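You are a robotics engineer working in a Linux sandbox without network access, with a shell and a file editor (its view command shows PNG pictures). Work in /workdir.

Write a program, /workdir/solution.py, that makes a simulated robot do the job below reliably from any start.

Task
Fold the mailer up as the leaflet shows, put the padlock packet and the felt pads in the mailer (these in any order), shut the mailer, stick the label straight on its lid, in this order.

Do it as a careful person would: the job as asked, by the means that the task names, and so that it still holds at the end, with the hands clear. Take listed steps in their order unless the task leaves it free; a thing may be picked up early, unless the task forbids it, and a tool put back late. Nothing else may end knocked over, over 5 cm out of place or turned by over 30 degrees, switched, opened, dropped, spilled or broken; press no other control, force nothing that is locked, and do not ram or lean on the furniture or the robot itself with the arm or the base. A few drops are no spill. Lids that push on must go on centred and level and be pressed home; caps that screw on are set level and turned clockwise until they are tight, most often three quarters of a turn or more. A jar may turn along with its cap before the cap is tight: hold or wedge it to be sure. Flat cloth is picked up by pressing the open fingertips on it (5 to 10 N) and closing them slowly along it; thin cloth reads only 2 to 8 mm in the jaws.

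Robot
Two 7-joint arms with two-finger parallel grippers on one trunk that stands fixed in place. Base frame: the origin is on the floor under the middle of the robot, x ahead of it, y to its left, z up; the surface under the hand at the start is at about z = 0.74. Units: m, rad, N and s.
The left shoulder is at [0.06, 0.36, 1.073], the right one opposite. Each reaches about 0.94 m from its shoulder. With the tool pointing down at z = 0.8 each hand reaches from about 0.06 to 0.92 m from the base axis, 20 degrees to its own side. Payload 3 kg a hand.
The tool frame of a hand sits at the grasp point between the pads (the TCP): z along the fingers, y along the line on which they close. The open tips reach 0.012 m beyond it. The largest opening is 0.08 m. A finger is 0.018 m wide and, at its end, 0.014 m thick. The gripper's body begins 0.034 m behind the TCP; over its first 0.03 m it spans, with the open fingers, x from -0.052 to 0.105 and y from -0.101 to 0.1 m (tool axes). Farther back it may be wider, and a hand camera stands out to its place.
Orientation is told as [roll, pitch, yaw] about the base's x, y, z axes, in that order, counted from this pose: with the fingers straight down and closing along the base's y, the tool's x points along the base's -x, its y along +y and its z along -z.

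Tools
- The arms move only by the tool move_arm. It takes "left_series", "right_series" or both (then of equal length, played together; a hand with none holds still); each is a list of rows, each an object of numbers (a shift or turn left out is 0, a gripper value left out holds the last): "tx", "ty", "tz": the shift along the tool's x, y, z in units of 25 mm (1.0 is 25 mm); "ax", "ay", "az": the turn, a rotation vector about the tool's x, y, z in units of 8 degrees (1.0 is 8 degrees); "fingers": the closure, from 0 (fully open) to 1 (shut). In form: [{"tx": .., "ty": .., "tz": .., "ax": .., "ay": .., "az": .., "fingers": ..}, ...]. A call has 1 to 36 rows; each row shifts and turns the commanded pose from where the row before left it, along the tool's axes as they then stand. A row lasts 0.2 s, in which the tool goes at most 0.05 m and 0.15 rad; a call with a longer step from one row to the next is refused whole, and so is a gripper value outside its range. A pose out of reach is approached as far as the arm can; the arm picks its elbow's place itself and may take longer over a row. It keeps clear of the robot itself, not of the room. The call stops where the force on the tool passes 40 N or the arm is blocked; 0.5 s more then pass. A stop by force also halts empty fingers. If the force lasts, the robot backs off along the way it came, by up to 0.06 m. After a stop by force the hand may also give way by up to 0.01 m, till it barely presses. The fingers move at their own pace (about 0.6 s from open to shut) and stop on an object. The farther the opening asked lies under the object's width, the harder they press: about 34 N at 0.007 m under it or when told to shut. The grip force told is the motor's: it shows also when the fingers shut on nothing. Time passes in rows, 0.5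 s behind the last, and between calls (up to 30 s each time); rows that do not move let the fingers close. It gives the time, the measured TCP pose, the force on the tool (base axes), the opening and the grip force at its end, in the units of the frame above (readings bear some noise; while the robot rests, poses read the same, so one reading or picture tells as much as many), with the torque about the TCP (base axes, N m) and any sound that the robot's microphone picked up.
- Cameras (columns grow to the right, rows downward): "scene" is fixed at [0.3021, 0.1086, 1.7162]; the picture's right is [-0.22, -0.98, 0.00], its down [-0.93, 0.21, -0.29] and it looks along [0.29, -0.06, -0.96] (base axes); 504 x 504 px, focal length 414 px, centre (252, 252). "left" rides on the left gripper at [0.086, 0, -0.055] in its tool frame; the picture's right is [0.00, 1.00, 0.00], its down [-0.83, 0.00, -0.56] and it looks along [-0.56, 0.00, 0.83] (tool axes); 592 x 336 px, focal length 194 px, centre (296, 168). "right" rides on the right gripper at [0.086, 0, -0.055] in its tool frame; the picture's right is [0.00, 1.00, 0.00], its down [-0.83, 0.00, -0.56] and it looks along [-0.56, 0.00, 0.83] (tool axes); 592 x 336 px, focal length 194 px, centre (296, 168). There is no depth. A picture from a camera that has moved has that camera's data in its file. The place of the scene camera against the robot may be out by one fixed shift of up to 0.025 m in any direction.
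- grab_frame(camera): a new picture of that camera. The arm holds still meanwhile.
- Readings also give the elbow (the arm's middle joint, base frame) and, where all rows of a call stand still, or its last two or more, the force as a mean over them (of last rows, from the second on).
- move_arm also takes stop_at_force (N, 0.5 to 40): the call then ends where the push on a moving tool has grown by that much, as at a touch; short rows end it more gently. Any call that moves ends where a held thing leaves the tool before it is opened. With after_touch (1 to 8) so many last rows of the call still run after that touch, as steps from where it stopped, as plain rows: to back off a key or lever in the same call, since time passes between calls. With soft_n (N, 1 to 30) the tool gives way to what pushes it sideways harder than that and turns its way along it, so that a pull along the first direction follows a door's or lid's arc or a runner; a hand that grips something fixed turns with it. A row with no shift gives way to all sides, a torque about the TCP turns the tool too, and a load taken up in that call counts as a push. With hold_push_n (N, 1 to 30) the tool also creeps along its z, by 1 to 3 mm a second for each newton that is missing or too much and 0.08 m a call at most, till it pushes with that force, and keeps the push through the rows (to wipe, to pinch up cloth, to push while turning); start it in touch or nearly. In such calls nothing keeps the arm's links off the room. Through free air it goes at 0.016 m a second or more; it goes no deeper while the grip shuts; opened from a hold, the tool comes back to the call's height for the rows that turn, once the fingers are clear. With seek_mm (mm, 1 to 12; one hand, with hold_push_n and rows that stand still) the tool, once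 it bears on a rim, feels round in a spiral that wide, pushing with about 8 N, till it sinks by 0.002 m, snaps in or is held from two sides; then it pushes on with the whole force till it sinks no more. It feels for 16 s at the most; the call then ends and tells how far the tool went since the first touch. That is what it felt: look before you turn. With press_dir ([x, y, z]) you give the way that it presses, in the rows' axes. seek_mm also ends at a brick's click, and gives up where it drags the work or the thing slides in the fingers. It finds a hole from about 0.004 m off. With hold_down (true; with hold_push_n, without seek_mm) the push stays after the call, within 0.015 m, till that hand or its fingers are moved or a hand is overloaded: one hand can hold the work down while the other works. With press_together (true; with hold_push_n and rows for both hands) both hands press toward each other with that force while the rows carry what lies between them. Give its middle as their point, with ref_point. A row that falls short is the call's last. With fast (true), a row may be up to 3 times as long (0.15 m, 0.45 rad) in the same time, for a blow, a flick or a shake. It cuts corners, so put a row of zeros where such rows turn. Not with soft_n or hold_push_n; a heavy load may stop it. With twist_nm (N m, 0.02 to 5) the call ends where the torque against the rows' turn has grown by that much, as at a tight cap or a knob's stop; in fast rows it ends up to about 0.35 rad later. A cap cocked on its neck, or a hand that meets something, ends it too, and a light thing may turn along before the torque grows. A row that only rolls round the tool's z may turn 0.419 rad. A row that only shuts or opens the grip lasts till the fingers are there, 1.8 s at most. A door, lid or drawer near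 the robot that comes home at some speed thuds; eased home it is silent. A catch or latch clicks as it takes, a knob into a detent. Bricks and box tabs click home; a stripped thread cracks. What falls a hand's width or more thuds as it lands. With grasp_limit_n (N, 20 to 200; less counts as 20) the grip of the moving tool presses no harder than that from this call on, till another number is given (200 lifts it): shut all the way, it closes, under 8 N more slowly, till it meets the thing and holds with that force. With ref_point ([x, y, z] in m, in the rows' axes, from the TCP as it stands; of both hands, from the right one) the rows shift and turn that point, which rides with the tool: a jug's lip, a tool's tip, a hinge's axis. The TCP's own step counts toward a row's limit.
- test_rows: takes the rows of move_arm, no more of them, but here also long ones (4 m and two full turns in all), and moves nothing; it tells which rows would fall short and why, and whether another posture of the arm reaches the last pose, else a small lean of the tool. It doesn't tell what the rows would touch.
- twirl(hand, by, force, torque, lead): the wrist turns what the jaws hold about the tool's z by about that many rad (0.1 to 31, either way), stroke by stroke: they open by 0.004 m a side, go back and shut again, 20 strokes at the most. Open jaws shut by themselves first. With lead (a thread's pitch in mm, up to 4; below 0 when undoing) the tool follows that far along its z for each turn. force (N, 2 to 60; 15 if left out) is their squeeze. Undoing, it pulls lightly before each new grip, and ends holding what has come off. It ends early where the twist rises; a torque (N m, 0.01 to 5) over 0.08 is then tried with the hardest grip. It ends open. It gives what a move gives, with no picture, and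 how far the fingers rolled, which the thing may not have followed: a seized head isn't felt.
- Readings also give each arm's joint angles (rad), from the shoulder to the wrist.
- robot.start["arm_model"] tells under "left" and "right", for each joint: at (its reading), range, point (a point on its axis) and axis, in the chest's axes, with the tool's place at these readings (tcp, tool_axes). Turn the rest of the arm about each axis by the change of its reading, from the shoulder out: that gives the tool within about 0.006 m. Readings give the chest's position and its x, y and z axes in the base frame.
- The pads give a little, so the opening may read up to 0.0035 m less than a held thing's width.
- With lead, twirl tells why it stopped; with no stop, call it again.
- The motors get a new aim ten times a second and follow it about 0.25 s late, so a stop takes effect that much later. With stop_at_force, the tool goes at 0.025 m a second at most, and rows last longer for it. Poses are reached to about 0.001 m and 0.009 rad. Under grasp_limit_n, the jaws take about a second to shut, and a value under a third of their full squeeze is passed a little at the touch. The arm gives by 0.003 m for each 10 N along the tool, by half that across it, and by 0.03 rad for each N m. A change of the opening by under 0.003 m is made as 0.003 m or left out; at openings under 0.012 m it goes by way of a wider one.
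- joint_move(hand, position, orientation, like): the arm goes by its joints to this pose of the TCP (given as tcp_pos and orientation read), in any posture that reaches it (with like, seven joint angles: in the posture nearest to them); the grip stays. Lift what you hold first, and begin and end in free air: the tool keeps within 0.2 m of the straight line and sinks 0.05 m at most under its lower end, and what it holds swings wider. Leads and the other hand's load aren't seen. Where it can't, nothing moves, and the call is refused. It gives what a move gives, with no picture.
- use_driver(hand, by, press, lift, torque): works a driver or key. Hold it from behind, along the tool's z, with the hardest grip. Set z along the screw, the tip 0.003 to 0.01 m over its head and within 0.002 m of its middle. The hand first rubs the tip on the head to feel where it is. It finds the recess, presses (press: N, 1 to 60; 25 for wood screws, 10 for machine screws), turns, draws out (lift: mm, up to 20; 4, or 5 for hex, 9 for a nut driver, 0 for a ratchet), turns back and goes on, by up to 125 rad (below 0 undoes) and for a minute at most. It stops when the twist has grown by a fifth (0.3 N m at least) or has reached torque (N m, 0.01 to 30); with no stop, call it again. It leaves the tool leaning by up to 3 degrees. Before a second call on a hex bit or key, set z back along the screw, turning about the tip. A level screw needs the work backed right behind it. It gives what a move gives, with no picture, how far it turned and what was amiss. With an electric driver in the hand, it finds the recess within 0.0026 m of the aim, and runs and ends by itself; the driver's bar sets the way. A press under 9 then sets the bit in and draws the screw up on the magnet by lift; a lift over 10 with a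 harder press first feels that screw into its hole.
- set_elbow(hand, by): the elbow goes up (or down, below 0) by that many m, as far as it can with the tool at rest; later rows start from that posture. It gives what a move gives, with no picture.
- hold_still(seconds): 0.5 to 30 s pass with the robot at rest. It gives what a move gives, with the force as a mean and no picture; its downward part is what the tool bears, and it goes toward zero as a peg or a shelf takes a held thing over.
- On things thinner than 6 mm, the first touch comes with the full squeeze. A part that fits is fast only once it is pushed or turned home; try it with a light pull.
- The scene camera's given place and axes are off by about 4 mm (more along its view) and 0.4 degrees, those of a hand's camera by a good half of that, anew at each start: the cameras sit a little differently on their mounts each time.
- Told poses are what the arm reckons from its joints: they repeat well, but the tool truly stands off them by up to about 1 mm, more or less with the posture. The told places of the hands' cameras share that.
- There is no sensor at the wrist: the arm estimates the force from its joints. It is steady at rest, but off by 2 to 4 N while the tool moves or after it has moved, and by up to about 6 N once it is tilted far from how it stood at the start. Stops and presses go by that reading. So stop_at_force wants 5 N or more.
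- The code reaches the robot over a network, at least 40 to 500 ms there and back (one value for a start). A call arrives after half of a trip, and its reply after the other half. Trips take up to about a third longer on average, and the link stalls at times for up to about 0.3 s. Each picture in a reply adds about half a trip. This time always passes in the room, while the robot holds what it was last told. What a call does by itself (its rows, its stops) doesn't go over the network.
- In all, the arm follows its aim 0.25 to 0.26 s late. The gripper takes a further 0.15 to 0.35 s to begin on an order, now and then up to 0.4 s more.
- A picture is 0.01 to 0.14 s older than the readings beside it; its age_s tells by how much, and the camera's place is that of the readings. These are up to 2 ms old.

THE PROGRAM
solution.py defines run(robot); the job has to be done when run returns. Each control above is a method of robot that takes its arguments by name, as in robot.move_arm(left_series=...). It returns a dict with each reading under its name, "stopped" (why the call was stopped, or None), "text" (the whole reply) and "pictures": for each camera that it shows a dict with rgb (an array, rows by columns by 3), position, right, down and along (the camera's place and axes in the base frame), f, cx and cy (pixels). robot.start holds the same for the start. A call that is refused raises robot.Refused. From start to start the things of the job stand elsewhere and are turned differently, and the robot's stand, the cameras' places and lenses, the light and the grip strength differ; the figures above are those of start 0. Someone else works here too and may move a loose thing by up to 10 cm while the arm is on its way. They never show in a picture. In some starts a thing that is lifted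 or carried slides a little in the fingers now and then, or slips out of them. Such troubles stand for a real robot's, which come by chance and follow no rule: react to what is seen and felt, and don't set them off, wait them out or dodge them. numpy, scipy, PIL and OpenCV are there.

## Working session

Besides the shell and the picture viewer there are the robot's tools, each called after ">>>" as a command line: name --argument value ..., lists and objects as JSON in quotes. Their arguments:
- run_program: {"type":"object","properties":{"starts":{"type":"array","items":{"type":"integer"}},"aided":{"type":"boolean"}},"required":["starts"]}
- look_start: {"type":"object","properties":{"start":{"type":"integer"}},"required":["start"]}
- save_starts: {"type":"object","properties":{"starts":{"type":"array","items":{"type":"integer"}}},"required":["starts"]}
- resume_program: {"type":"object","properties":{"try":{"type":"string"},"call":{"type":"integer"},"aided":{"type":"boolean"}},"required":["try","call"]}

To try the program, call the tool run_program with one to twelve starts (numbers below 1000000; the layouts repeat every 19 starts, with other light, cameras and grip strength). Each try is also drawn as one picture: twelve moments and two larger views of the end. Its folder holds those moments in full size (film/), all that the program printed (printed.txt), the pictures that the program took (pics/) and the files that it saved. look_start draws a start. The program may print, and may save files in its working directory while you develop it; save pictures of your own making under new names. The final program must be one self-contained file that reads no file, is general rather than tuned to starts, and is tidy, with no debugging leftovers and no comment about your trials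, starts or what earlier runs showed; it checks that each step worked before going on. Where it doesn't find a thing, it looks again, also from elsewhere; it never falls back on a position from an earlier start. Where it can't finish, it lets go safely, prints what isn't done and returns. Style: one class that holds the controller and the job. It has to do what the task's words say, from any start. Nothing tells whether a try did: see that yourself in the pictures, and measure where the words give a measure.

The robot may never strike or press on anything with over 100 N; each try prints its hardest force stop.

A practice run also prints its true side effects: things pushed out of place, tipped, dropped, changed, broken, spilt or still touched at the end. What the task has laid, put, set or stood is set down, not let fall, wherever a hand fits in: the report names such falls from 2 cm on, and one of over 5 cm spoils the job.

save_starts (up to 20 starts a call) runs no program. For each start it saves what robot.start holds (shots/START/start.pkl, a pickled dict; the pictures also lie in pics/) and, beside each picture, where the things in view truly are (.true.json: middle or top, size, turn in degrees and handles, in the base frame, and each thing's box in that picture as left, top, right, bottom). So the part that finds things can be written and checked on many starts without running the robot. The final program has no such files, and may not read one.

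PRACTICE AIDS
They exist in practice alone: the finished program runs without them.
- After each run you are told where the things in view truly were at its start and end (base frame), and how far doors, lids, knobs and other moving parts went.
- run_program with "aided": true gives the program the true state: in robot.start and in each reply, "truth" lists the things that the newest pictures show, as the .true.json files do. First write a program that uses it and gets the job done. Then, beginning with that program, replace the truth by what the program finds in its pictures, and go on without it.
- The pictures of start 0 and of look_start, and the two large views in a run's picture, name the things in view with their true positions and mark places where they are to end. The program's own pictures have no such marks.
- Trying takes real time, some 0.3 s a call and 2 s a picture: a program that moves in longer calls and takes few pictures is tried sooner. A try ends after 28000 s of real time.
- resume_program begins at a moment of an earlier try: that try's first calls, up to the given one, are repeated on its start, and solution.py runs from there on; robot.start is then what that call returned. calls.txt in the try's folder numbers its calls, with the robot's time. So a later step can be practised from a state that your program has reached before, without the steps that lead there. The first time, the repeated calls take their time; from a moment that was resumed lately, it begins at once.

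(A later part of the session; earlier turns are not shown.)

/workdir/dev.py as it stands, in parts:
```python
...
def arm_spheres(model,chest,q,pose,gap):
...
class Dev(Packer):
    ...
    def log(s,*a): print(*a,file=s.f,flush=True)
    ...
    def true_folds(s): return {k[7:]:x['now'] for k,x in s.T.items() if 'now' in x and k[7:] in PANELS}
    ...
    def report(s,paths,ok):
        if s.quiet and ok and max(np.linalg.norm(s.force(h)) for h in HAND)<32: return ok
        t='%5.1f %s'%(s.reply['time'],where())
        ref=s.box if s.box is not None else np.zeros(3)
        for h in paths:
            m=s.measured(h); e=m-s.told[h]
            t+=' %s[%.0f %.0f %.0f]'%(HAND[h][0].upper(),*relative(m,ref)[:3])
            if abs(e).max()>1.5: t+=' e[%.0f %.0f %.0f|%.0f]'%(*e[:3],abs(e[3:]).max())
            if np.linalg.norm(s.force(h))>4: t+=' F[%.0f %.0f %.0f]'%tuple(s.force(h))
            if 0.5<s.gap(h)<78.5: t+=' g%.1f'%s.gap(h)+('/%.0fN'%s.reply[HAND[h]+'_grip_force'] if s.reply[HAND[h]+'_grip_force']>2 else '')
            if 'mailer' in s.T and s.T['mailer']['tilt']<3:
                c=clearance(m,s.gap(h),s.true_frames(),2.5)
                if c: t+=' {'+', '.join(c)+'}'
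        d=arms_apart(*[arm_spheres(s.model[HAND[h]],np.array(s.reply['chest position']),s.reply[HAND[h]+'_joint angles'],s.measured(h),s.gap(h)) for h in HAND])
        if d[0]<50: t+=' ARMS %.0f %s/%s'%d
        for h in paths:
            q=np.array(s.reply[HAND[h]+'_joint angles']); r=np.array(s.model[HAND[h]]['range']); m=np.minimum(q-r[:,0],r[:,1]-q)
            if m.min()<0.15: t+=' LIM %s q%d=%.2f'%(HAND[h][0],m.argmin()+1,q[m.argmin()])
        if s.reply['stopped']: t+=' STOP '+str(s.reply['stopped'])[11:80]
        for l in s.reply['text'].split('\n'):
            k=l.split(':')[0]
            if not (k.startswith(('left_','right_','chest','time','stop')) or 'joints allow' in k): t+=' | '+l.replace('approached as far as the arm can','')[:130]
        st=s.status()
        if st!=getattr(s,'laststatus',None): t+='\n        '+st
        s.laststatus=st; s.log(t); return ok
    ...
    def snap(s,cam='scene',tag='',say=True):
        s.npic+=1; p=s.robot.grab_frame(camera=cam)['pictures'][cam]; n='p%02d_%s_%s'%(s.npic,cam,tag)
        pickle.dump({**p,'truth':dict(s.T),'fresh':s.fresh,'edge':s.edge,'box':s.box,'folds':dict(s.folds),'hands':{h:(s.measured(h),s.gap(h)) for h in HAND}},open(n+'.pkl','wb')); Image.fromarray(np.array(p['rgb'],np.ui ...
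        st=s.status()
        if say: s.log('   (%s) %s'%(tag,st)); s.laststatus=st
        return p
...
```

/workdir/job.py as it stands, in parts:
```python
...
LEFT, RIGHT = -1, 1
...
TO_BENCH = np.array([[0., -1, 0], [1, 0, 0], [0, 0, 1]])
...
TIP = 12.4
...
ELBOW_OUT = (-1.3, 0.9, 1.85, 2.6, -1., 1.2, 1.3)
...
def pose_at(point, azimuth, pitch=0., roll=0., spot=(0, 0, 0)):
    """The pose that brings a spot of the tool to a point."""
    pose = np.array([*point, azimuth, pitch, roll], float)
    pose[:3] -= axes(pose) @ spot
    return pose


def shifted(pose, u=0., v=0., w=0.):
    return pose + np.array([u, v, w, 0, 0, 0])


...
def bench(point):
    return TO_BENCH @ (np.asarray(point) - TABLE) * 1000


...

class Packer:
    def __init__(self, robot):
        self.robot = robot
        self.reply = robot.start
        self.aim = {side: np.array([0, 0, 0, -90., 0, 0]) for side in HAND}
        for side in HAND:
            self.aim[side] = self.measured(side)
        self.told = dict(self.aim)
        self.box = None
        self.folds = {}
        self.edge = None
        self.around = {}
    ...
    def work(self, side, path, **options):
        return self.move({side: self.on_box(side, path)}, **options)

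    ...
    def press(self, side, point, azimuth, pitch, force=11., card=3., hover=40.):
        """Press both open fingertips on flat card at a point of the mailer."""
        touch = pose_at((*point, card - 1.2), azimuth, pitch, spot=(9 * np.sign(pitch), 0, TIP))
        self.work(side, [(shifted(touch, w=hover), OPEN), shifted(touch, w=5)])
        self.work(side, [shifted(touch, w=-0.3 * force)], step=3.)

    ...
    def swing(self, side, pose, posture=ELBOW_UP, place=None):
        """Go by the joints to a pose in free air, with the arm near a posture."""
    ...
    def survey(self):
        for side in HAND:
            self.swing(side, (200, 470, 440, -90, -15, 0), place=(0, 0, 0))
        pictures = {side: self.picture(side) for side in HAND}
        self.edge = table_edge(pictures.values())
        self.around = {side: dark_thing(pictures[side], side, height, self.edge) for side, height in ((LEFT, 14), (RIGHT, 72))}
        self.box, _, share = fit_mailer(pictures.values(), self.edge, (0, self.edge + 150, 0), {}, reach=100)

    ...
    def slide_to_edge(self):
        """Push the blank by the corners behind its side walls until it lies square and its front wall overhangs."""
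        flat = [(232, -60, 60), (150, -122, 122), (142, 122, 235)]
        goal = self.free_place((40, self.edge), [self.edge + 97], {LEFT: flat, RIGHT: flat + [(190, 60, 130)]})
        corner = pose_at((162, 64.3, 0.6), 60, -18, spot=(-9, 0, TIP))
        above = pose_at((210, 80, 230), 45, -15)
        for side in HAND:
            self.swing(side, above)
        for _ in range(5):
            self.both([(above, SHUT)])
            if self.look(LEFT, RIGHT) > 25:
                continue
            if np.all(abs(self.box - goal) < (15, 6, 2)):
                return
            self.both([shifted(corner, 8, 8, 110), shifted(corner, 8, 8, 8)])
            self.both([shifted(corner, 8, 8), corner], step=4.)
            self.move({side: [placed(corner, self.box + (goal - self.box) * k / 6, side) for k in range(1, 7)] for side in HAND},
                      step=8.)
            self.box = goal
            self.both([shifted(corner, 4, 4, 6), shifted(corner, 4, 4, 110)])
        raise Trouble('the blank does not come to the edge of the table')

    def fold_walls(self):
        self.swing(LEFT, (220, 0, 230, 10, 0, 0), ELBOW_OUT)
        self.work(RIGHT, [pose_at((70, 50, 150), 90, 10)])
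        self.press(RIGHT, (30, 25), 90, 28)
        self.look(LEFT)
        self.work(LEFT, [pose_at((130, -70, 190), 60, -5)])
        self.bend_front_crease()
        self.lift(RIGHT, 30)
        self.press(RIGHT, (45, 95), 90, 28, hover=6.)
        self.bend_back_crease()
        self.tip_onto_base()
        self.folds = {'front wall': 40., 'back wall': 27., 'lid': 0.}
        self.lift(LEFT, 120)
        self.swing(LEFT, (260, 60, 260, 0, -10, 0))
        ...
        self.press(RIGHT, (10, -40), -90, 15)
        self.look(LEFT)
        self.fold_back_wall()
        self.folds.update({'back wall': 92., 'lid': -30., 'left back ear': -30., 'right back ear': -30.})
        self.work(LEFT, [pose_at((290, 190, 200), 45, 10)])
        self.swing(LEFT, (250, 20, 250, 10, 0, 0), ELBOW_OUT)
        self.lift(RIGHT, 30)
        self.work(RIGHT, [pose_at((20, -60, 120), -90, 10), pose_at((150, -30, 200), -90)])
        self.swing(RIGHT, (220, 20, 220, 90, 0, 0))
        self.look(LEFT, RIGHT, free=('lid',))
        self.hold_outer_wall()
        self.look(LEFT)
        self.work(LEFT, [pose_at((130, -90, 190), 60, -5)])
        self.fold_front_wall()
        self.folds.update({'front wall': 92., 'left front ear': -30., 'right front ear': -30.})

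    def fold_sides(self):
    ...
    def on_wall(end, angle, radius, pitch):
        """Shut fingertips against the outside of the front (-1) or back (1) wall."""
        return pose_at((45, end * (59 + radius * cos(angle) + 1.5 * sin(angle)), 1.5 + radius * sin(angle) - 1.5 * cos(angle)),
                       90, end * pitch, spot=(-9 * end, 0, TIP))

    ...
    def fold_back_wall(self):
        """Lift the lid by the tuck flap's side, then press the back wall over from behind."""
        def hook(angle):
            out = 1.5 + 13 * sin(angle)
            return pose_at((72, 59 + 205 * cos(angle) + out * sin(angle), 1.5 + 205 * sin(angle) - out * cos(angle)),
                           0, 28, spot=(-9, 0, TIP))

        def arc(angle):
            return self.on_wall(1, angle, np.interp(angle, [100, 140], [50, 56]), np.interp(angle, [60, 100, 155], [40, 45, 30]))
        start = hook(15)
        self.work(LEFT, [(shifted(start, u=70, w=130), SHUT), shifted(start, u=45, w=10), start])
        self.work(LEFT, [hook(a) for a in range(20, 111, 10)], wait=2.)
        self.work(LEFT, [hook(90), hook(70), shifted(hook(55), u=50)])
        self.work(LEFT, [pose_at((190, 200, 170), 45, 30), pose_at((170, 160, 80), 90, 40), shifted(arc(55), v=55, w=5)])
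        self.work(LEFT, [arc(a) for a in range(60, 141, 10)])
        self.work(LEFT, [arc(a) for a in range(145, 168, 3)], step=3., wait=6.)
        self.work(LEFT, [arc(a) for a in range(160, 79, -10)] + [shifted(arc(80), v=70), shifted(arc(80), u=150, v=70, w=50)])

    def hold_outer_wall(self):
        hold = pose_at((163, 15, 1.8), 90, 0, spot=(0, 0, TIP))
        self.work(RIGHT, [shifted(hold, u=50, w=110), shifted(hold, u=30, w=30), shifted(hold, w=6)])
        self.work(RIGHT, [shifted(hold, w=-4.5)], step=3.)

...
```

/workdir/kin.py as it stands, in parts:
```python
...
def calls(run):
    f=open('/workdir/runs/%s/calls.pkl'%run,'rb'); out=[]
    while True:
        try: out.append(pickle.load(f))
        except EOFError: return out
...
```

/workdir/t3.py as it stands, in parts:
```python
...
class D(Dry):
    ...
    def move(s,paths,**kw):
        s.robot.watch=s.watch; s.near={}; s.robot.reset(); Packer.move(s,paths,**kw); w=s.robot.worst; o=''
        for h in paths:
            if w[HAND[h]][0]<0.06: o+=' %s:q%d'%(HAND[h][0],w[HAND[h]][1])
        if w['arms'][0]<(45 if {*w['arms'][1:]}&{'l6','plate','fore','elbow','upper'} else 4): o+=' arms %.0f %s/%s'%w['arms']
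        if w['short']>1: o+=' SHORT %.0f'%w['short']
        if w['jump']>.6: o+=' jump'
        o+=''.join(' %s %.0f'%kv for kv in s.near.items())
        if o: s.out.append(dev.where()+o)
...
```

```bash
cd /workdir; export OMP_NUM_THREADS=1 OPENBLAS_NUM_THREADS=1; cat > t8.py <<'E'
from kin import *
import dev,sys,glob,os
from job import *
best={}
for d in sorted(glob.glob('runs/*/calls.pkl')):
    run=d.split('/')[1]; C=calls(run); st=C[0][2]
    model=st.get('arm_model',MODEL)
    for i,(k,kw,r) in enumerate(C):
        if 'left_tcp_pos' not in r: continue
        S=[]
        for h in ('left','right'):
            T=TO_BENCH @ Rot.from_euler('xyz', r[h + '_orientation']).as_matrix() * [-1, 1, -1]
            pose=np.r_[dev.bench(r[h+'_tcp_pos']),Rot.from_matrix(T*[1,-1,-1]).as_euler('ZYX',degrees=True)]
            S.append(dev.arm_spheres(model[h],np.array(r['chest position']),r[h+'_joint angles'],pose,r[h+'_finger_gap']*1000))
        A,B=S; D=np.linalg.norm(A[1][:,None,:3]-B[1][None,:,:3],axis=2)-A[1][:,None,3]-B[1][None,:,3]
        ref='meet the other' in (r.get('text') or '')
        a=np.array(A[0]);b=np.array(B[0]); o=[]
        for x in set(a):
            for y in set(b):
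                m=D[a==x][:,b==y].min()
                if ref and m<75: o.append((round(m),x,y))
                if not ref and m<best.get((x,y),(75,))[0]: best[x,y]=(round(m),run,i)
        if ref and o!=globals().get('last'): print('REF',run,i,sorted(o)); last=o
for k,v in sorted(best.items(),key=lambda kv:kv[1][0]): print(k,v)
E
timeout 500 python3 t8.py
```

```text
REF 034_start9 24 [(58, np.str_('body'), np.str_('l6'))]
REF 034_start9 45 [(48, np.str_('body'), np.str_('l6')), (50, np.str_('body'), np.str_('l7'))]
REF 035_start12 24 [(56, np.str_('body'), np.str_('l6'))]
REF 035_start8 22 [(60, np.str_('body'), np.str_('l6'))]
REF 035_start9 44 [(46, np.str_('body'), np.str_('l6')), (46, np.str_('body'), np.str_('l7'))]
REF 035_start9 45 [(46, np.str_('body'), np.str_('l7')), (47, np.str_('body'), np.str_('l6'))]
(np.str_('l6'), np.str_('l6')) (1, '024_start14', 0)
(np.str_('block'), np.str_('body')) (7, '030_start14', 11)
(np.str_('plate'), np.str_('l6')) (8, '024_start14', 0)
(np.str_('l6'), np.str_('plate')) (9, '024_start14', 0)
(np.str_('block'), np.str_('block')) (9, '034_start9', 50)
(np.str_('plate'), np.str_('fore')) (15, '034_start9', 55)
(np.str_('plate'), np.str_('plate')) (16, '024_start14', 0)
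(np.str_('body'), np.str_('body')) (17, '034_start11', 60)
(np.str_('body'), np.str_('block')) (18, '034_start11', 45)
(np.str_('l6'), np.str_('l7')) (25, '033_start14', 26)
(np.str_('f+'), np.str_('block')) (29, '034_start11', 45)
(np.str_('f+'), np.str_('f+')) (32, '034_start11', 45)
(np.str_('f-'), np.str_('f+')) (32, '034_start11', 46)
(np.str_('f+'), np.str_('body')) (34, '030_start14', 11)
(np.str_('plate'), np.str_('l7')) (34, '033_start14', 26)
(np.str_('f-'), np.str_('block')) (36, '034_start9', 50)
(np.str_('l7'), np.str_('body')) (38, '030_start14', 11)
(np.str_('body'), np.str_('l7')) (38, '034_start11', 41)
(np.str_('block'), np.str_('l7')) (38, '034_start11', 45)
(np.str_('f-'), np.str_('body')) (40, '031_start14', 13)
(np.str_('fore'), np.str_('fore')) (44, '034_start9', 53)
(np.str_('body'), np.str_('f-')) (46, '029_start14', 12)
(np.str_('l7'), np.str_('block')) (47, '034_start9', 49)
(np.str_('block'), np.str_('f+')) (50, '034_start9', 50)
(np.str_('body'), np.str_('f+')) (54, '034_start11', 46)
(np.str_('body'), np.str_('l6')) (56, '034_start11', 41)
(np.str_('f-'), np.str_('l7')) (56, '034_start11', 41)
(np.str_('block'), np.str_('l6')) (63, '034_start9', 30)
(np.str_('l7'), np.str_('l7')) (63, '034_start9', 50)
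(np.str_('cam'), np.str_('fore')) (63, '034_start9', 53)
(np.str_('f+'), np.str_('l7')) (66, '034_start11', 41)
(np.str_('elbow'), np.str_('fore')) (70, '034_start11', 51)
(np.str_('f+'), np.str_('f-')) (70, '034_start9', 50)
(np.str_('cam'), np.str_('body')) (70, '035_start9', 23)
(np.str_('l6'), np.str_('fore')) (71, '034_start9', 55)
```

```bash
cd /workdir; export OMP_NUM_THREADS=1 OPENBLAS_NUM_THREADS=1; python3 - <<'E'
import re
s=open('dev.py').read()
s=s.replace('''    D=np.linalg.norm(A[1][:,None,:3]-B[1][None,:,:3],axis=2)-A[1][:,None,3]-B[1][None,:,3]
    i,j=''','''    D=np.linalg.norm(A[1][:,None,:3]-B[1][None,:,:3],axis=2)-A[1][:,None,3]-B[1][None,:,3]
    # margin to the controller's guard
    ka,kb=[np.array([{'body':0,'block':1,'cam':1,'stalk':1,'f+':1,'f-':1,'l7':2,'l6':3}.get(n,4) for n in X[0]]) for X in (A,B)]
    D=D-np.array([[0,0,40,58,50],[0,0,25,35,30],[40,25,20,20,20],[58,35,20,10,10],[50,30,20,10,10]])[ka][:,kb]
    i,j=''').replace("if d[0]<50: t+=' ARMS","if d[0]<8: t+=' ARMS")
open('dev.py','w').write(s)
s=open('t3.py').read()
s=s.replace("w['arms'][0]<(45 if {*w['arms'][1:]}&{'l6','plate','fore','elbow','upper'} else 4)","w['arms'][0]<8")
open('t3.py','w').write(s)
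s=open('job.py').read()
s=s.replace("self.work(LEFT, [pose_at((130, -70, 190), 60, -5)])","self.work(LEFT, [pose_at((190, -90, 170), 50, -10)])")
s=s.replace("self.work(LEFT, [pose_at((130, -90, 190), 60, -5)])","self.work(LEFT, [pose_at((190, -90, 170), 50, -10)])")
s=s.replace("""                           0, 28, spot=(-9, 0, TIP))

        def arc(angle):
            return self.on_wall(1""","""                           np.interp(angle, [50, 100], [0, 30]), 28, spot=(-9, 0, TIP))

        def arc(angle):
            return self.on_wall(1""")
s=s.replace("[hook(a) for a in range(20, 111, 10)], wait=2.","[hook(a) for a in range(20, 101, 10)], wait=2.")
open('job.py','w').write(s)
E
timeout 550 python3 t3.py
```

```text
lift:315 1 8{arms -16 l6/body SHORT 259 jump}
drag:334 1 8{arms -21 l6/body}
slide_to_edg:384 1 6{jump}
slide_to_edg:389 3 1{jump} 9{l:f+/board 7 l:f-/board 8} 12{r:body/feeder 2}
slide_to_edg:390 2 9{l:f+/board 6 l:f-/board 6} 12{r:body/feeder 1}
slide_to_edg:391 1 12{r:body/feeder 3}
slide_to_edg:394 1 8{jump}
fold_walls:402 3 6{l:q4} 8{l:q4} 15{l:q4 SHORT 14}
fold_walls:420 1 8{r:q4}
fold_walls:425 3 6{l:q4} 8{l:q4} 15{l:q4 SHORT 28}
fold_sides:432 1 8{jump}
bend_front_c:462 3 6{l:q4} 8{l:q4} 15{l:q4 SHORT 12}
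fold_back_wa:499 3 6{arms 7 l6/l7} 8{arms 7 l6/l7} 15{arms 6 l6/l7}
hold_outer_w:504 1 8{SHORT 255}
hold_outer_w:505 1 8{SHORT 262}
fold_front_w:510 3 6{l:q4} 8{l:q4} 15{l:q4 SHORT 24}
pinch_front_:517 2 6{jump} 8{jump}
roll_inner_w:570 38 0{arms 6 body/l7} 0{arms 3 l7/body} 1{arms 6 body/l7} 1{arms 3 l7/body} 2{arms 6 body/l7} 2{arms 3 l7/body} 3{arms 6 body/l7} 3{arms 3 l7/body} 4{arms 6 body/l7} 4{arms 3 l7/body} 5{arms 6 body/l7} 5{
```

```bash
cd /workdir; export OMP_NUM_THREADS=1 OPENBLAS_NUM_THREADS=1; python3 - <<'E'
s=open('job.py').read()
s=s.replace("self.work(LEFT, [pose_at((190, -90, 170), 50, -10)])","self.work(LEFT, self.TO_FRONT)")
s=s.replace("class Packer:\n","class Packer:\n    TO_FRONT = [pose_at((170, -10, 150), 25, -5), pose_at((115, -70, 110), 55, -12)]\n\n")
s=s.replace("self.swing(RIGHT, (220, 20, 220, 90, 0, 0))","self.swing(RIGHT, (190, 50, 220, 90, 0, 0))")
open('job.py','w').write(s)
E
timeout 550 python3 t3.py 8 6 15 9 12 0; python3 -c "
from kin import *
print(MODEL['left']['range'])"
```

```text
lift:317 1 8{r:q4 SHORT 58}
slide_to_edg:386 1 6{jump}
slide_to_edg:391 2 9{l:f+/board 7 l:f-/board 8} 12{r:body/feeder 2}
slide_to_edg:392 2 9{l:f+/board 6 l:f-/board 6} 12{r:body/feeder 1}
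slide_to_edg:393 1 12{r:body/feeder 3}
slide_to_edg:396 1 8{jump}
fold_walls:404 3 8{arms -9 body/l6} 6{arms -6 body/l6} 12{arms -16 body/l6}
fold_walls:422 1 8{r:q4}
bend_front_c:464 3 8{arms -3 body/l6} 6{arms 0 body/l6} 12{arms -8 body/l6}
fold_back_wa:501 3 8{arms 7 l6/l7} 6{arms 7 l6/l7} 15{arms 6 l6/l7}
hold_outer_w:506 1 8{r:q4 SHORT 51 jump}
hold_outer_w:507 1 8{r:q4 SHORT 62}
pinch_front_:519 1 8{jump}
roll_inner_w:572 12 8{arms 6 body/l7} 8{arms 3 l7/body} 6{arms 6 body/l7} 6{arms 3 l7/body} 15{arms 6 body/l7} 15{arms 3 l7/body} 9{arms 6 body/l7} 9{arms 3 l7/body} 12{arms 6 body/l7} 12{arms 3 l7/body} 0{arms 6 body/l7
[[-2.86234, 2.86234], [-1.72788, 1.72788], [-2.86234, 2.86234], [0.10472, 3.03687], [-2.86234, 2.86234], [-0.57596, 3.12414], [-3.64774, 2.07694]]
```

```bash
cd /workdir; export OMP_NUM_THREADS=1 OPENBLAS_NUM_THREADS=1; python3 - <<'E'
s=open('job.py').read()
s=s.replace("TO_FRONT = [pose_at((170, -10, 150), 25, -5), pose_at((115, -70, 110), 55, -12)]","TO_FRONT = [pose_at((170, -20, 110), 15, -5), pose_at((120, -85, 70), 50, -12)]")
s=s.replace("self.press(RIGHT, (30, 25), 90, 28)","self.press(RIGHT, (42, 28), 90, 28)")
s=s.replace("self.swing(RIGHT, (190, 50, 220, 90, 0, 0))","self.swing(RIGHT, (170, 70, 260, 90, 0, 0))")
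s=s.replace("[shifted(hold, u=50, w=110), shifted(hold, u=30, w=30), shifted(hold, w=6)]","[shifted(hold, u=20, v=20, w=110), shifted(hold, u=15, w=30), shifted(hold, w=6)]")
open('job.py','w').write(s)
E
timeout 550 python3 t3.py 8 6 15 9 12 0
```

```text
lift:317 1 8{r:q4 jump}
slide_to_edg:386 1 6{jump}
slide_to_edg:391 2 9{l:f+/board 7 l:f-/board 8} 12{r:body/feeder 2}
slide_to_edg:392 2 9{l:f+/board 6 l:f-/board 6} 12{r:body/feeder 1}
slide_to_edg:393 1 12{r:body/feeder 3}
slide_to_edg:396 1 8{jump}
fold_walls:422 1 8{r:q4}
fold_back_wa:501 3 8{arms 7 l6/l7} 6{arms 7 l6/l7} 15{arms 6 l6/l7}
hold_outer_w:506 1 8{r:q4}
roll_inner_w:572 12 8{arms 6 body/l7} 8{arms 3 l7/body} 6{arms 6 body/l7} 6{arms 3 l7/body} 15{arms 6 body/l7} 15{arms 3 l7/body} 9{arms 6 body/l7} 9{arms 3 l7/body} 12{arms 6 body/l7} 12{arms 3 l7/body} 0{arms 6 body/l7
```

```bash
cd /workdir; export OMP_NUM_THREADS=1 OPENBLAS_NUM_THREADS=1; python3 - <<'E'
s=open('job.py').read()
s=s.replace("corner = pose_at((162, 64.3, 0.6), 60, -18, spot=(-9, 0, TIP))","corner = pose_at((158.8, 68, 0.6), 40, -23, spot=(-9, 0, TIP))")
open('job.py','w').write(s)
E
timeout 570 python3 t3.py
```

```text
lift:317 1 8{r:q4 jump}
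slide_to_edg:391 1 9{l:f+/board 5}
slide_to_edg:392 1 9{l:f+/board 4 l:f-/board 7}
fold_walls:404 1 9{arms -11 body/l6}
fold_walls:422 1 8{r:q4}
bend_front_c:464 1 9{arms 7 body/l6}
bend_back_cr:475 1 9{arms 1 cam/l6}
bend_back_cr:476 1 9{arms 1 cam/l6}
fold_back_wa:501 3 6{arms 7 l6/l7} 8{arms 7 l6/l7} 15{arms 6 l6/l7}
hold_outer_w:506 1 8{r:q4}
roll_inner_w:572 38 0{arms 6 body/l7} 0{arms 3 l7/body} 1{arms 6 body/l7} 1{arms 3 l7/body} 2{arms 6 body/l7} 2{arms 3 l7/body} 3{arms 6 body/l7} 3{arms 3 l7/body} 4{arms 6 body/l7} 4{arms 3 l7/body} 5{arms 6 body/l7} 5{
```

```bash
cd /workdir; export OMP_NUM_THREADS=1 OPENBLAS_NUM_THREADS=1; cp job.py job_old2.py; python3 - <<'E'
s=open('job.py').read()
s=s.replace("            self.swing(side, above)\n","            self.swing(side, above, ELBOW_OUT)\n")
s=s.replace("self.swing(RIGHT, (170, 70, 260, 90, 0, 0))","self.swing(RIGHT, (170, 70, 260, 90, 0, 0), ELBOW_OUT)")
open('job.py','w').write(s)
E
timeout 570 python3 t3.py
```

```text
slide_to_edg:391 1 9{l:f+/board 5}
slide_to_edg:392 1 9{l:f+/board 4 l:f-/board 7}
fold_walls:422 1 8{r:q4}
fold_back_wa:501 3 6{arms 7 l6/l7} 8{arms 7 l6/l7} 15{arms 6 l6/l7}
roll_inner_w:572 38 0{arms 6 body/l7} 0{arms 3 l7/body} 1{arms 6 body/l7} 1{arms 3 l7/body} 2{arms 6 body/l7} 2{arms 3 l7/body} 3{arms 6 body/l7} 3{arms 3 l7/body} 4{arms 6 body/l7} 4{arms 3 l7/body} 5{arms 6 body/l7} 5{
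```

```bash
cd /workdir; cat >> dev.py <<'E'
def guarded(c,f):
    import traceback
    try: f()
    except BaseException as e:
        c.log('EXC',repr(e),[(x.name,x.lineno) for x in traceback.extract_tb(e.__traceback__)][1:]); c.snap('scene','exc')
E
cat > solution.py <<'E'
import sys; sys.path.insert(0,'/workdir')
from dev import *
def run(robot):
    c=Dev(robot); c.quiet=True
    def f():
        c.survey(); c.log('edge',c.edge)
        c.slide_to_edge()
        c.fold_walls()
        if c.true_folds()['back wall']<60: return
        c.fold_sides()
        c.snap()
    guarded(c,f)
E
```

```text
(no output)
```

>>> run_program --starts '[8,9,12,14]' --aided true

```text
start 8: the program ran to its end; ended at 167 s after 72 calls; force stops 5, the hardest at 40 N; side effects: none; picture: runs/036_start8/film.png
truly, at the start (base frame, m): mailer middle [0.366, -0.046, 0.741], turned -103.0 degrees; padlock packet middle [0.405, 0.326, 0.765], turned -123.0 degrees; mailer inside top [0.37, -0.047, 0.743], turned -103.0 degrees; felt pads middle [0.485, 0.266, 0.763], turned -132.0 degrees; address label middle [0.494, -0.343, 0.815], turned -94.0 degrees; mailer right lid wing middle [0.516, -0.195, 0.741], turned to 0.0 degrees (shut 90.0, open 0.0); label feeder middle [0.534, -0.346, 0.777], turned -94.0 degrees; mailer right back ear middle [0.425, -0.185, 0.741], turned to 0.0 degrees (shut 90.0, open 0.0); mailer lid middle [0.541, -0.088, 0.741], turned to -0.0 degrees (shut 90.0, open 0.0); order board middle [0.445, 0.296, 0.747], turned -127.0 degrees; mailer back wall middle [0.454, -0.067, 0.741], turned to -0.0 degrees (shut 90.0, open 0.0); mailer right outer wall middle [0.336, -0.173, 0.741], turned to -0.0 degrees (shut 90.0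, open 0.0); mailer tuck flap middle [0.624, -0.107, 0.741], turned to -0.0 degrees (shut 90.0, open 0.0); mailer right wall top middle [0.328, -0.206, 0.741], turned to 0.0 degrees (shut 90.0, open 0.0); mailer right inner wall middle [0.32, -0.24, 0.741], turned to 0.0 degrees (shut 90.0, open 0.0); mailer left inner wall middle [0.412, 0.148, 0.741], turned to 0.0 degrees (shut 90.0, open 0.0)
truly, at the end (base frame, m): mailer middle [0.315, -0.069, 0.742], turned -127.0 degrees; padlock packet middle [0.405, 0.326, 0.765], turned -123.0 degrees; mailer inside top [0.318, -0.072, 0.743], turned -127.0 degrees; felt pads middle [0.485, 0.266, 0.763], turned -132.0 degrees; address label middle [0.494, -0.343, 0.815], turned -94.0 degrees; mailer right lid wing middle [0.377, -0.254, 0.807], turned to 0.1 degrees (shut 90.0, open 0.0); mailer front wall middle [0.245, -0.017, 0.756], turned to 26.8 degrees (shut 90.0, open 0.0); mailer right back ear middle [0.309, -0.217, 0.758], turned to 0.0 degrees (shut 90.0, open 0.0); mailer left front ear middle [0.319, 0.079, 0.755], turned to 0.5 degrees (shut 90.0, open 0.0); mailer lid middle [0.443, -0.166, 0.806], turned to -1.8 degrees (shut 90.0, open 0.0); mailer right wall top middle [0.216, -0.201, 0.742], turned to -0.0 degrees (shut 90.0, open 0.0); mailer right outer wall middle [0.237, -0.173, 0.742], turned to 0.0 degrees (shut 90.0, open 0.0); mailer right inner wall middle [0.195, -0.229, 0.742], turned to -0.0 degrees (shut 90.0, open 0.0); mailer right front ear middle [0.173, -0.115, 0.755], turned to 0.8 degrees (shut 90.0, open 0.0); mailer back wall middle [0.383, -0.121, 0.759], turned to 33.4 degrees (shut 90.0, open 0.0); mailer left outer wall middle [0.393, 0.035, 0.742], turned to 0.0 degrees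 (shut 90.0, open 0.0)
truly, parts that move: mailer right lid wing turns from 90 (shut) to 0 (open) degrees: 0 at the start, 0 to 0.1 on the way, 0.1 at the end; mailer right back ear turns from 90 (shut) to 0 (open) degrees: 0 at the start, 0 to 0.1 on the way, 0 at the end; mailer lid turns from 90 (shut) to 0 (open) degrees: -0 at the start, -2 to 8.2 on the way, -1.8 at the end; mailer back wall turns from 90 (shut) to 0 (open) degrees: -0 at the start, -0 to 96.1 on the way, 33.4 at the end; mailer right outer wall turns from 90 (shut) to 0 (open) degrees: -0 at the start, -0 to 0.6 on the way, 0 at the end; mailer tuck flap turns from 90 (shut) to 0 (open) degrees: -0 at the start, -0 to 1.1 on the way, 1 at the end; mailer right wall top turns from 90 (shut) to 0 (open) degrees: 0 at the start, -0.1 to 0 on the way, -0 at the end; mailer right inner wall turns from 90 (shut) to 0 (open) degrees: 0 at the start, 0 to 0 on the way, -0 at the end

start 9: the program ran to its end; ended at 150 s after 68 calls; force stops 9, the hardest at 46 N; side effects: order label feed is still touched; picture: runs/036_start9/film.png
truly, at the start (base frame, m): mailer middle [0.476, -0.071, 0.741], turned -58.0 degrees; padlock packet middle [0.472, 0.295, 0.765], turned -158.0 degrees; mailer inside top [0.479, -0.068, 0.743], turned -58.0 degrees; felt pads middle [0.502, 0.199, 0.763], turned -167.0 degrees; address label middle [0.54, -0.449, 0.815], turned -75.0 degrees; mailer right inner wall middle [0.582, -0.239, 0.741], turned to 0.0 degrees (shut 90.0, open 0.0); mailer right wall top middle [0.564, -0.21, 0.741], turned to 0.0 degrees (shut 90.0, open 0.0); mailer right outer wall middle [0.545, -0.18, 0.741], turned to -0.0 degrees (shut 90.0, open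 0.0); mailer right front ear middle [0.465, -0.221, 0.741], turned to -0.0 degrees (shut 90.0, open 0.0); mailer left lid wing middle [0.569, 0.119, 0.741], turned to 0.0 degrees (shut 90.0, open 0.0); label feeder middle [0.579, -0.438, 0.777], turned -75.0 degrees; mailer tuck flap middle [0.7, 0.071, 0.741], turned to -0.0 degrees (shut 90.0, open 0.0); mailer right back ear middle [0.616, -0.125, 0.741], turned to 0.0 degrees (shut 90.0, open 0.0); order board middle [0.487, 0.247, 0.747], turned -162.0 degrees; mailer lid middle [0.628, 0.025, 0.741], turned to -0.0 degrees (shut 90.0, open 0.0); mailer front wall middle [0.4, -0.119, 0.741], turned to 0.0 degrees (shut 90.0, open 0.0)
truly, at the end (base frame, m): mailer middle [0.322, -0.145, 0.769], turned -120.0 degrees; mailer inside top [0.326, -0.147, 0.769], turned -120.0 degrees; felt pads middle [0.502, 0.199, 0.763], turned -167.0 degrees; address label middle [0.539, -0.448, 0.815], turned -75.0 degrees; mailer tuck flap middle [0.545, -0.275, 0.742], turned to 0.8 degrees (shut 90.0, open 0.0); mailer lid middle [0.471, -0.232, 0.742], turned to -0.3 degrees (shut 90.0, open 0.0); mailer right lid wing middle [0.416, -0.328, 0.742], turned to 0.1 degrees (shut 90.0, open 0.0); label feeder middle [0.579, -0.437, 0.777], turned -75.0 degrees; mailer back wall middle [0.394, -0.188, 0.742], turned to 27.9 degrees (shut 90.0, open 0.0); mailer left lid wing middle [0.527, -0.138, 0.742], turned to -0.2 degrees (shut 90.0, open 0.0); mailer right back ear middle [0.332, -0.291, 0.742], turned to -0.0 degrees (shut 90.0, open 0.0); mailer left front ear middle [0.326, -0.007, 0.823], turned to 0.0 degrees (shut 90.0, open 0.0); mailer left back ear middle [0.454, -0.082, 0.742], turned to -0.5 degrees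 (shut 90.0, open 0.0); mailer left inner wall middle [0.423, 0.027, 0.77], turned to -0.1 degrees (shut 90.0, open 0.0); mailer left wall top middle [0.405, -0.003, 0.77], turned to -0.1 degrees (shut 90.0, open 0.0); mailer right outer wall middle [0.256, -0.257, 0.77], turned to 0.2 degrees (shut 90.0, open 0.0)
truly, parts that move: mailer right inner wall turns from 90 (shut) to 0 (open) degrees: 0 at the start, -0.1 to 0.1 on the way, -0.1 at the end; mailer right wall top turns from 90 (shut) to 0 (open) degrees: 0 at the start, -0.2 to 0 on the way, -0.1 at the end; mailer right outer wall turns from 90 (shut) to 0 (open) degrees: -0 at the start, -0 to 0.8 on the way, 0.2 at the end; mailer right front ear turns from 90 (shut) to 0 (open) degrees: -0 at the start, -0 to -0 on the way, -0 at the end; mailer left lid wing turns from 90 (shut) to 0 (open) degrees: 0 at the start, -0.5 to 0.6 on the way, -0.2 at the end; mailer tuck flap turns from 90 (shut) to 0 (open) degrees: -0 at the start, -0 to 0.8 on the way, 0.8 at the end; mailer right back ear turns from 90 (shut) to 0 (open) degrees: 0 at the start, 0 to 0.3 on the way, -0 at the end; mailer lid turns from 90 (shut) to 0 (open) degrees: -0 at the start, -2.2 to 8.5 on the way, -0.3 at the end

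start 12: the program ran to its end; ended at 159 s after 66 calls; force stops 0; side effects: order right side is still touched; order right inner is still touched; picture: runs/036_start12/film.png
truly, at the start (base frame, m): mailer middle [0.459, -0.032, 0.741], turned -75.0 degrees; padlock packet middle [0.526, 0.414, 0.765], turned -158.0 degrees; mailer inside top [0.463, -0.031, 0.743], turned -75.0 degrees; felt pads middle [0.557, 0.319, 0.763], turned -167.0 degrees; address label middle [0.538, -0.323, 0.815], turned -119.0 degrees; order board middle [0.541, 0.366, 0.747], turned -162.0 degrees; mailer left inner wall middle [0.406, 0.16, 0.741], turned to 0.0 degrees (shut 90.0, open 0.0); label feeder middle [0.573, -0.342, 0.777], turned -119.0 degrees; mailer left wall top middle [0.415, 0.127, 0.741], turned to 0.0 degrees (shut 90.0, open 0.0); mailer right inner wall middle [0.512, -0.224, 0.741], turned to 0.0 degrees (shut 90.0, open 0.0); mailer right wall top middle [0.503, -0.191, 0.741], turned to 0.0 degrees (shut 90.0, open 0.0); mailer left back ear middle [0.513, 0.108, 0.741], turned to 0.0 degrees (shut 90.0, open 0.0); mailer left outer wall middle [0.424, 0.093, 0.741], turned to -0.0 degrees (shut 90.0, open 0.0); mailer right back ear middle [0.577, -0.125, 0.741], turned to 0.0 degrees (shut 90.0, open 0.0); mailer right outer wall middle [0.493, -0.157, 0.741], turned to -0.0 degrees (shut 90.0, open 0.0); mailer right lid wing middle [0.662, -0.091, 0.741], turned to 0.0 degrees (shut 90.0, open 0.0)
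truly, at the end (base frame, m): mailer middle [0.414, -0.038, 0.742], turned -91.0 degrees; padlock packet middle [0.526, 0.414, 0.765], turned -158.0 degrees; mailer inside top [0.418, -0.038, 0.743], turned -91.0 degrees; felt pads middle [0.557, 0.319, 0.763], turned -167.0 degrees; address label middle [0.538, -0.323, 0.815], turned -119.0 degrees; mailer right wall top middle [0.411, -0.203, 0.741], turned to -0.0 degrees (shut 90.0, open 0.0); mailer right outer wall middle [0.412, -0.168, 0.741], turned to -0.0 degrees (shut 90.0, open 0.0); mailer right inner wall middle [0.41, -0.237, 0.741], turned to 0.0 degrees (shut 90.0, open 0.0); mailer right back ear middle [0.501, -0.161, 0.742], turned to 0.0 degrees (shut 90.0, open 0.0); mailer front wall middle [0.324, -0.036, 0.742], turned to 0.0 degrees (shut 90.0, open 0.0); mailer left front ear middle [0.327, 0.085, 0.742], turned to 0.0 degrees (shut 90.0, open 0.0); mailer right front ear middle [0.323, -0.157, 0.742], turned to 0.0 degrees (shut 90.0, open 0.0); mailer right lid wing middle [0.592, -0.151, 0.742], turned to 0.0 degrees (shut 90.0, open 0.0); mailer left outer wall middle [0.416, 0.092, 0.742], turned to 0.0 degrees (shut 90.0, open 0.0); mailer back wall middle [0.505, -0.039, 0.741], turned to 0.0 degrees (shut 90.0, open 0.0); mailer left wall top middle [0.417, 0.127, 0.742], turned to -0.0 degrees (shut 90.0, open 0.0)
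truly, parts that move: mailer left inner wall turns from 90 (shut) to 0 (open) degrees: 0 at the start, 0 to 0 on the way, 0 at the end; mailer left wall top turns from 90 (shut) to 0 (open) degrees: 0 at the start, 0 to 0 on the way, -0 at the end; mailer right inner wall turns from 90 (shut) to 0 (open) degrees: 0 at the start, 0 to 0.1 on the way, 0 at the end; mailer right wall top turns from 90 (shut) to 0 (open) degrees: 0 at the start, 0 to 0 on the way, -0 at the end; mailer left back ear turns from 90 (shut) to 0 (open) degrees: 0 at the start, 0 to 0 on the way, 0 at the end; mailer left outer wall turns from 90 (shut) to 0 (open) degrees: -0 at the start, -0 to -0 on the way, 0 at the end; mailer right back ear turns from 90 (shut) to 0 (open) degrees: 0 at the start, 0 to 0 on the way, 0 at the end; mailer right outer wall turns from 90 (shut) to 0 (open) degrees: -0 at the start, -0 to 0.1 on the way, -0 at the end

start 14: the program ran to its end; ended at 157 s after 70 calls; force stops 4, the hardest at 40 N; side effects: order lid is still touched; order flap is still touched; picture: runs/036_start14/film.png
truly, at the start (base frame, m): mailer middle [0.485, -0.03, 0.741], turned -91.0 degrees; padlock packet middle [0.571, 0.37, 0.765], turned -161.0 degrees; mailer inside top [0.489, -0.03, 0.743], turned -91.0 degrees; felt pads middle [0.598, 0.274, 0.763], turned -170.0 degrees; address label middle [0.606, -0.434, 0.815], turned -88.0 degrees; mailer left inner wall middle [0.49, 0.169, 0.741], turned to 0.0 degrees (shut 90.0, open 0.0); mailer left wall top middle [0.489, 0.135, 0.741], turned to 0.0 degrees (shut 90.0, open 0.0); order board middle [0.585, 0.322, 0.747], turned -165.0 degrees; mailer left outer wall middle [0.488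, 0.1, 0.741], turned to -0.0 degrees (shut 90.0, open 0.0); mailer left back ear middle [0.577, 0.089, 0.741], turned to 0.0 degrees (shut 90.0, open 0.0); mailer right lid wing middle [0.662, -0.145, 0.741], turned to 0.0 degrees (shut 90.0, open 0.0); mailer right back ear middle [0.571, -0.153, 0.741], turned to 0.0 degrees (shut 90.0, open 0.0); mailer right wall top middle [0.481, -0.195, 0.741], turned to 0.0 degrees (shut 90.0, open 0.0); mailer right inner wall middle [0.48, -0.229, 0.741], turned to 0.0 degrees (shut 90.0, open 0.0); mailer left front ear middle [0.399, 0.093, 0.741], turned to -0.0 degrees (shut 90.0, open 0.0); mailer left lid wing middle [0.668, 0.076, 0.741], turned to 0.0 degrees (shut 90.0, open 0.0)
truly, at the end (base frame, m): mailer middle [0.318, -0.041, 0.751], turned -121.0 degrees; padlock packet middle [0.571, 0.37, 0.765], turned -161.0 degrees; mailer inside top [0.322, -0.043, 0.752], turned -121.0 degrees; felt pads middle [0.598, 0.274, 0.763], turned -170.0 degrees; address label middle [0.606, -0.434, 0.815], turned -88.0 degrees; mailer tuck flap middle [0.544, -0.178, 0.742], turned to 0.9 degrees (shut 90.0, open 0.0); mailer front wall middle [0.252, 0.0, 0.785], turned to 41.1 degrees (shut 90.0, open 0.0); mailer lid middle [0.471, -0.134, 0.742], turned to -0.7 degrees (shut 90.0, open 0.0); mailer right lid wing middle [0.414, -0.228, 0.742], turned to 0.5 degrees (shut 90.0, open 0.0); mailer right front ear middle [0.189, -0.104, 0.784], turned to -0.0 degrees (shut 90.0, open 0.0); mailer back wall middle [0.395, -0.087, 0.742], turned to 9.8 degrees (shut 90.0, open 0.0); mailer right outer wall middle [0.251, -0.152, 0.752], turned to 0.4 degrees (shut 90.0, open 0.0); mailer left front ear middle [0.315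, 0.103, 0.784], turned to -0.0 degrees (shut 90.0, open 0.0); mailer left outer wall middle [0.386, 0.07, 0.752], turned to 0.2 degrees (shut 90.0, open 0.0); mailer left lid wing middle [0.529, -0.04, 0.742], turned to 1.0 degrees (shut 90.0, open 0.0); mailer right wall top middle [0.233, -0.182, 0.752], turned to 0.3 degrees (shut 90.0, open 0.0)
truly, parts that move: mailer left inner wall turns from 90 (shut) to 0 (open) degrees: 0 at the start, -0.1 to 0.1 on the way, -0.1 at the end; mailer left wall top turns from 90 (shut) to 0 (open) degrees: 0 at the start, -0.2 to 0 on the way, -0.2 at the end; mailer left outer wall turns from 90 (shut) to 0 (open) degrees: -0 at the start, -0 to 0.5 on the way, 0.2 at the end; mailer left back ear turns from 90 (shut) to 0 (open) degrees: 0 at the start, 0 to 0.1 on the way, 0.1 at the end; mailer right lid wing turns from 90 (shut) to 0 (open) degrees: 0 at the start, 0 to 0.5 on the way, 0.5 at the end; mailer right back ear turns from 90 (shut) to 0 (open) degrees: 0 at the start, 0 to 0.1 on the way, 0.1 at the end; mailer right wall top turns from 90 (shut) to 0 (open) degrees: 0 at the start, -0.3 to 0.3 on the way, 0.3 at the end; mailer right inner wall turns from 90 (shut) to 0 (open) degrees: 0 at the start, -0.2 to 0.1 on the way, -0.2 at the end
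```

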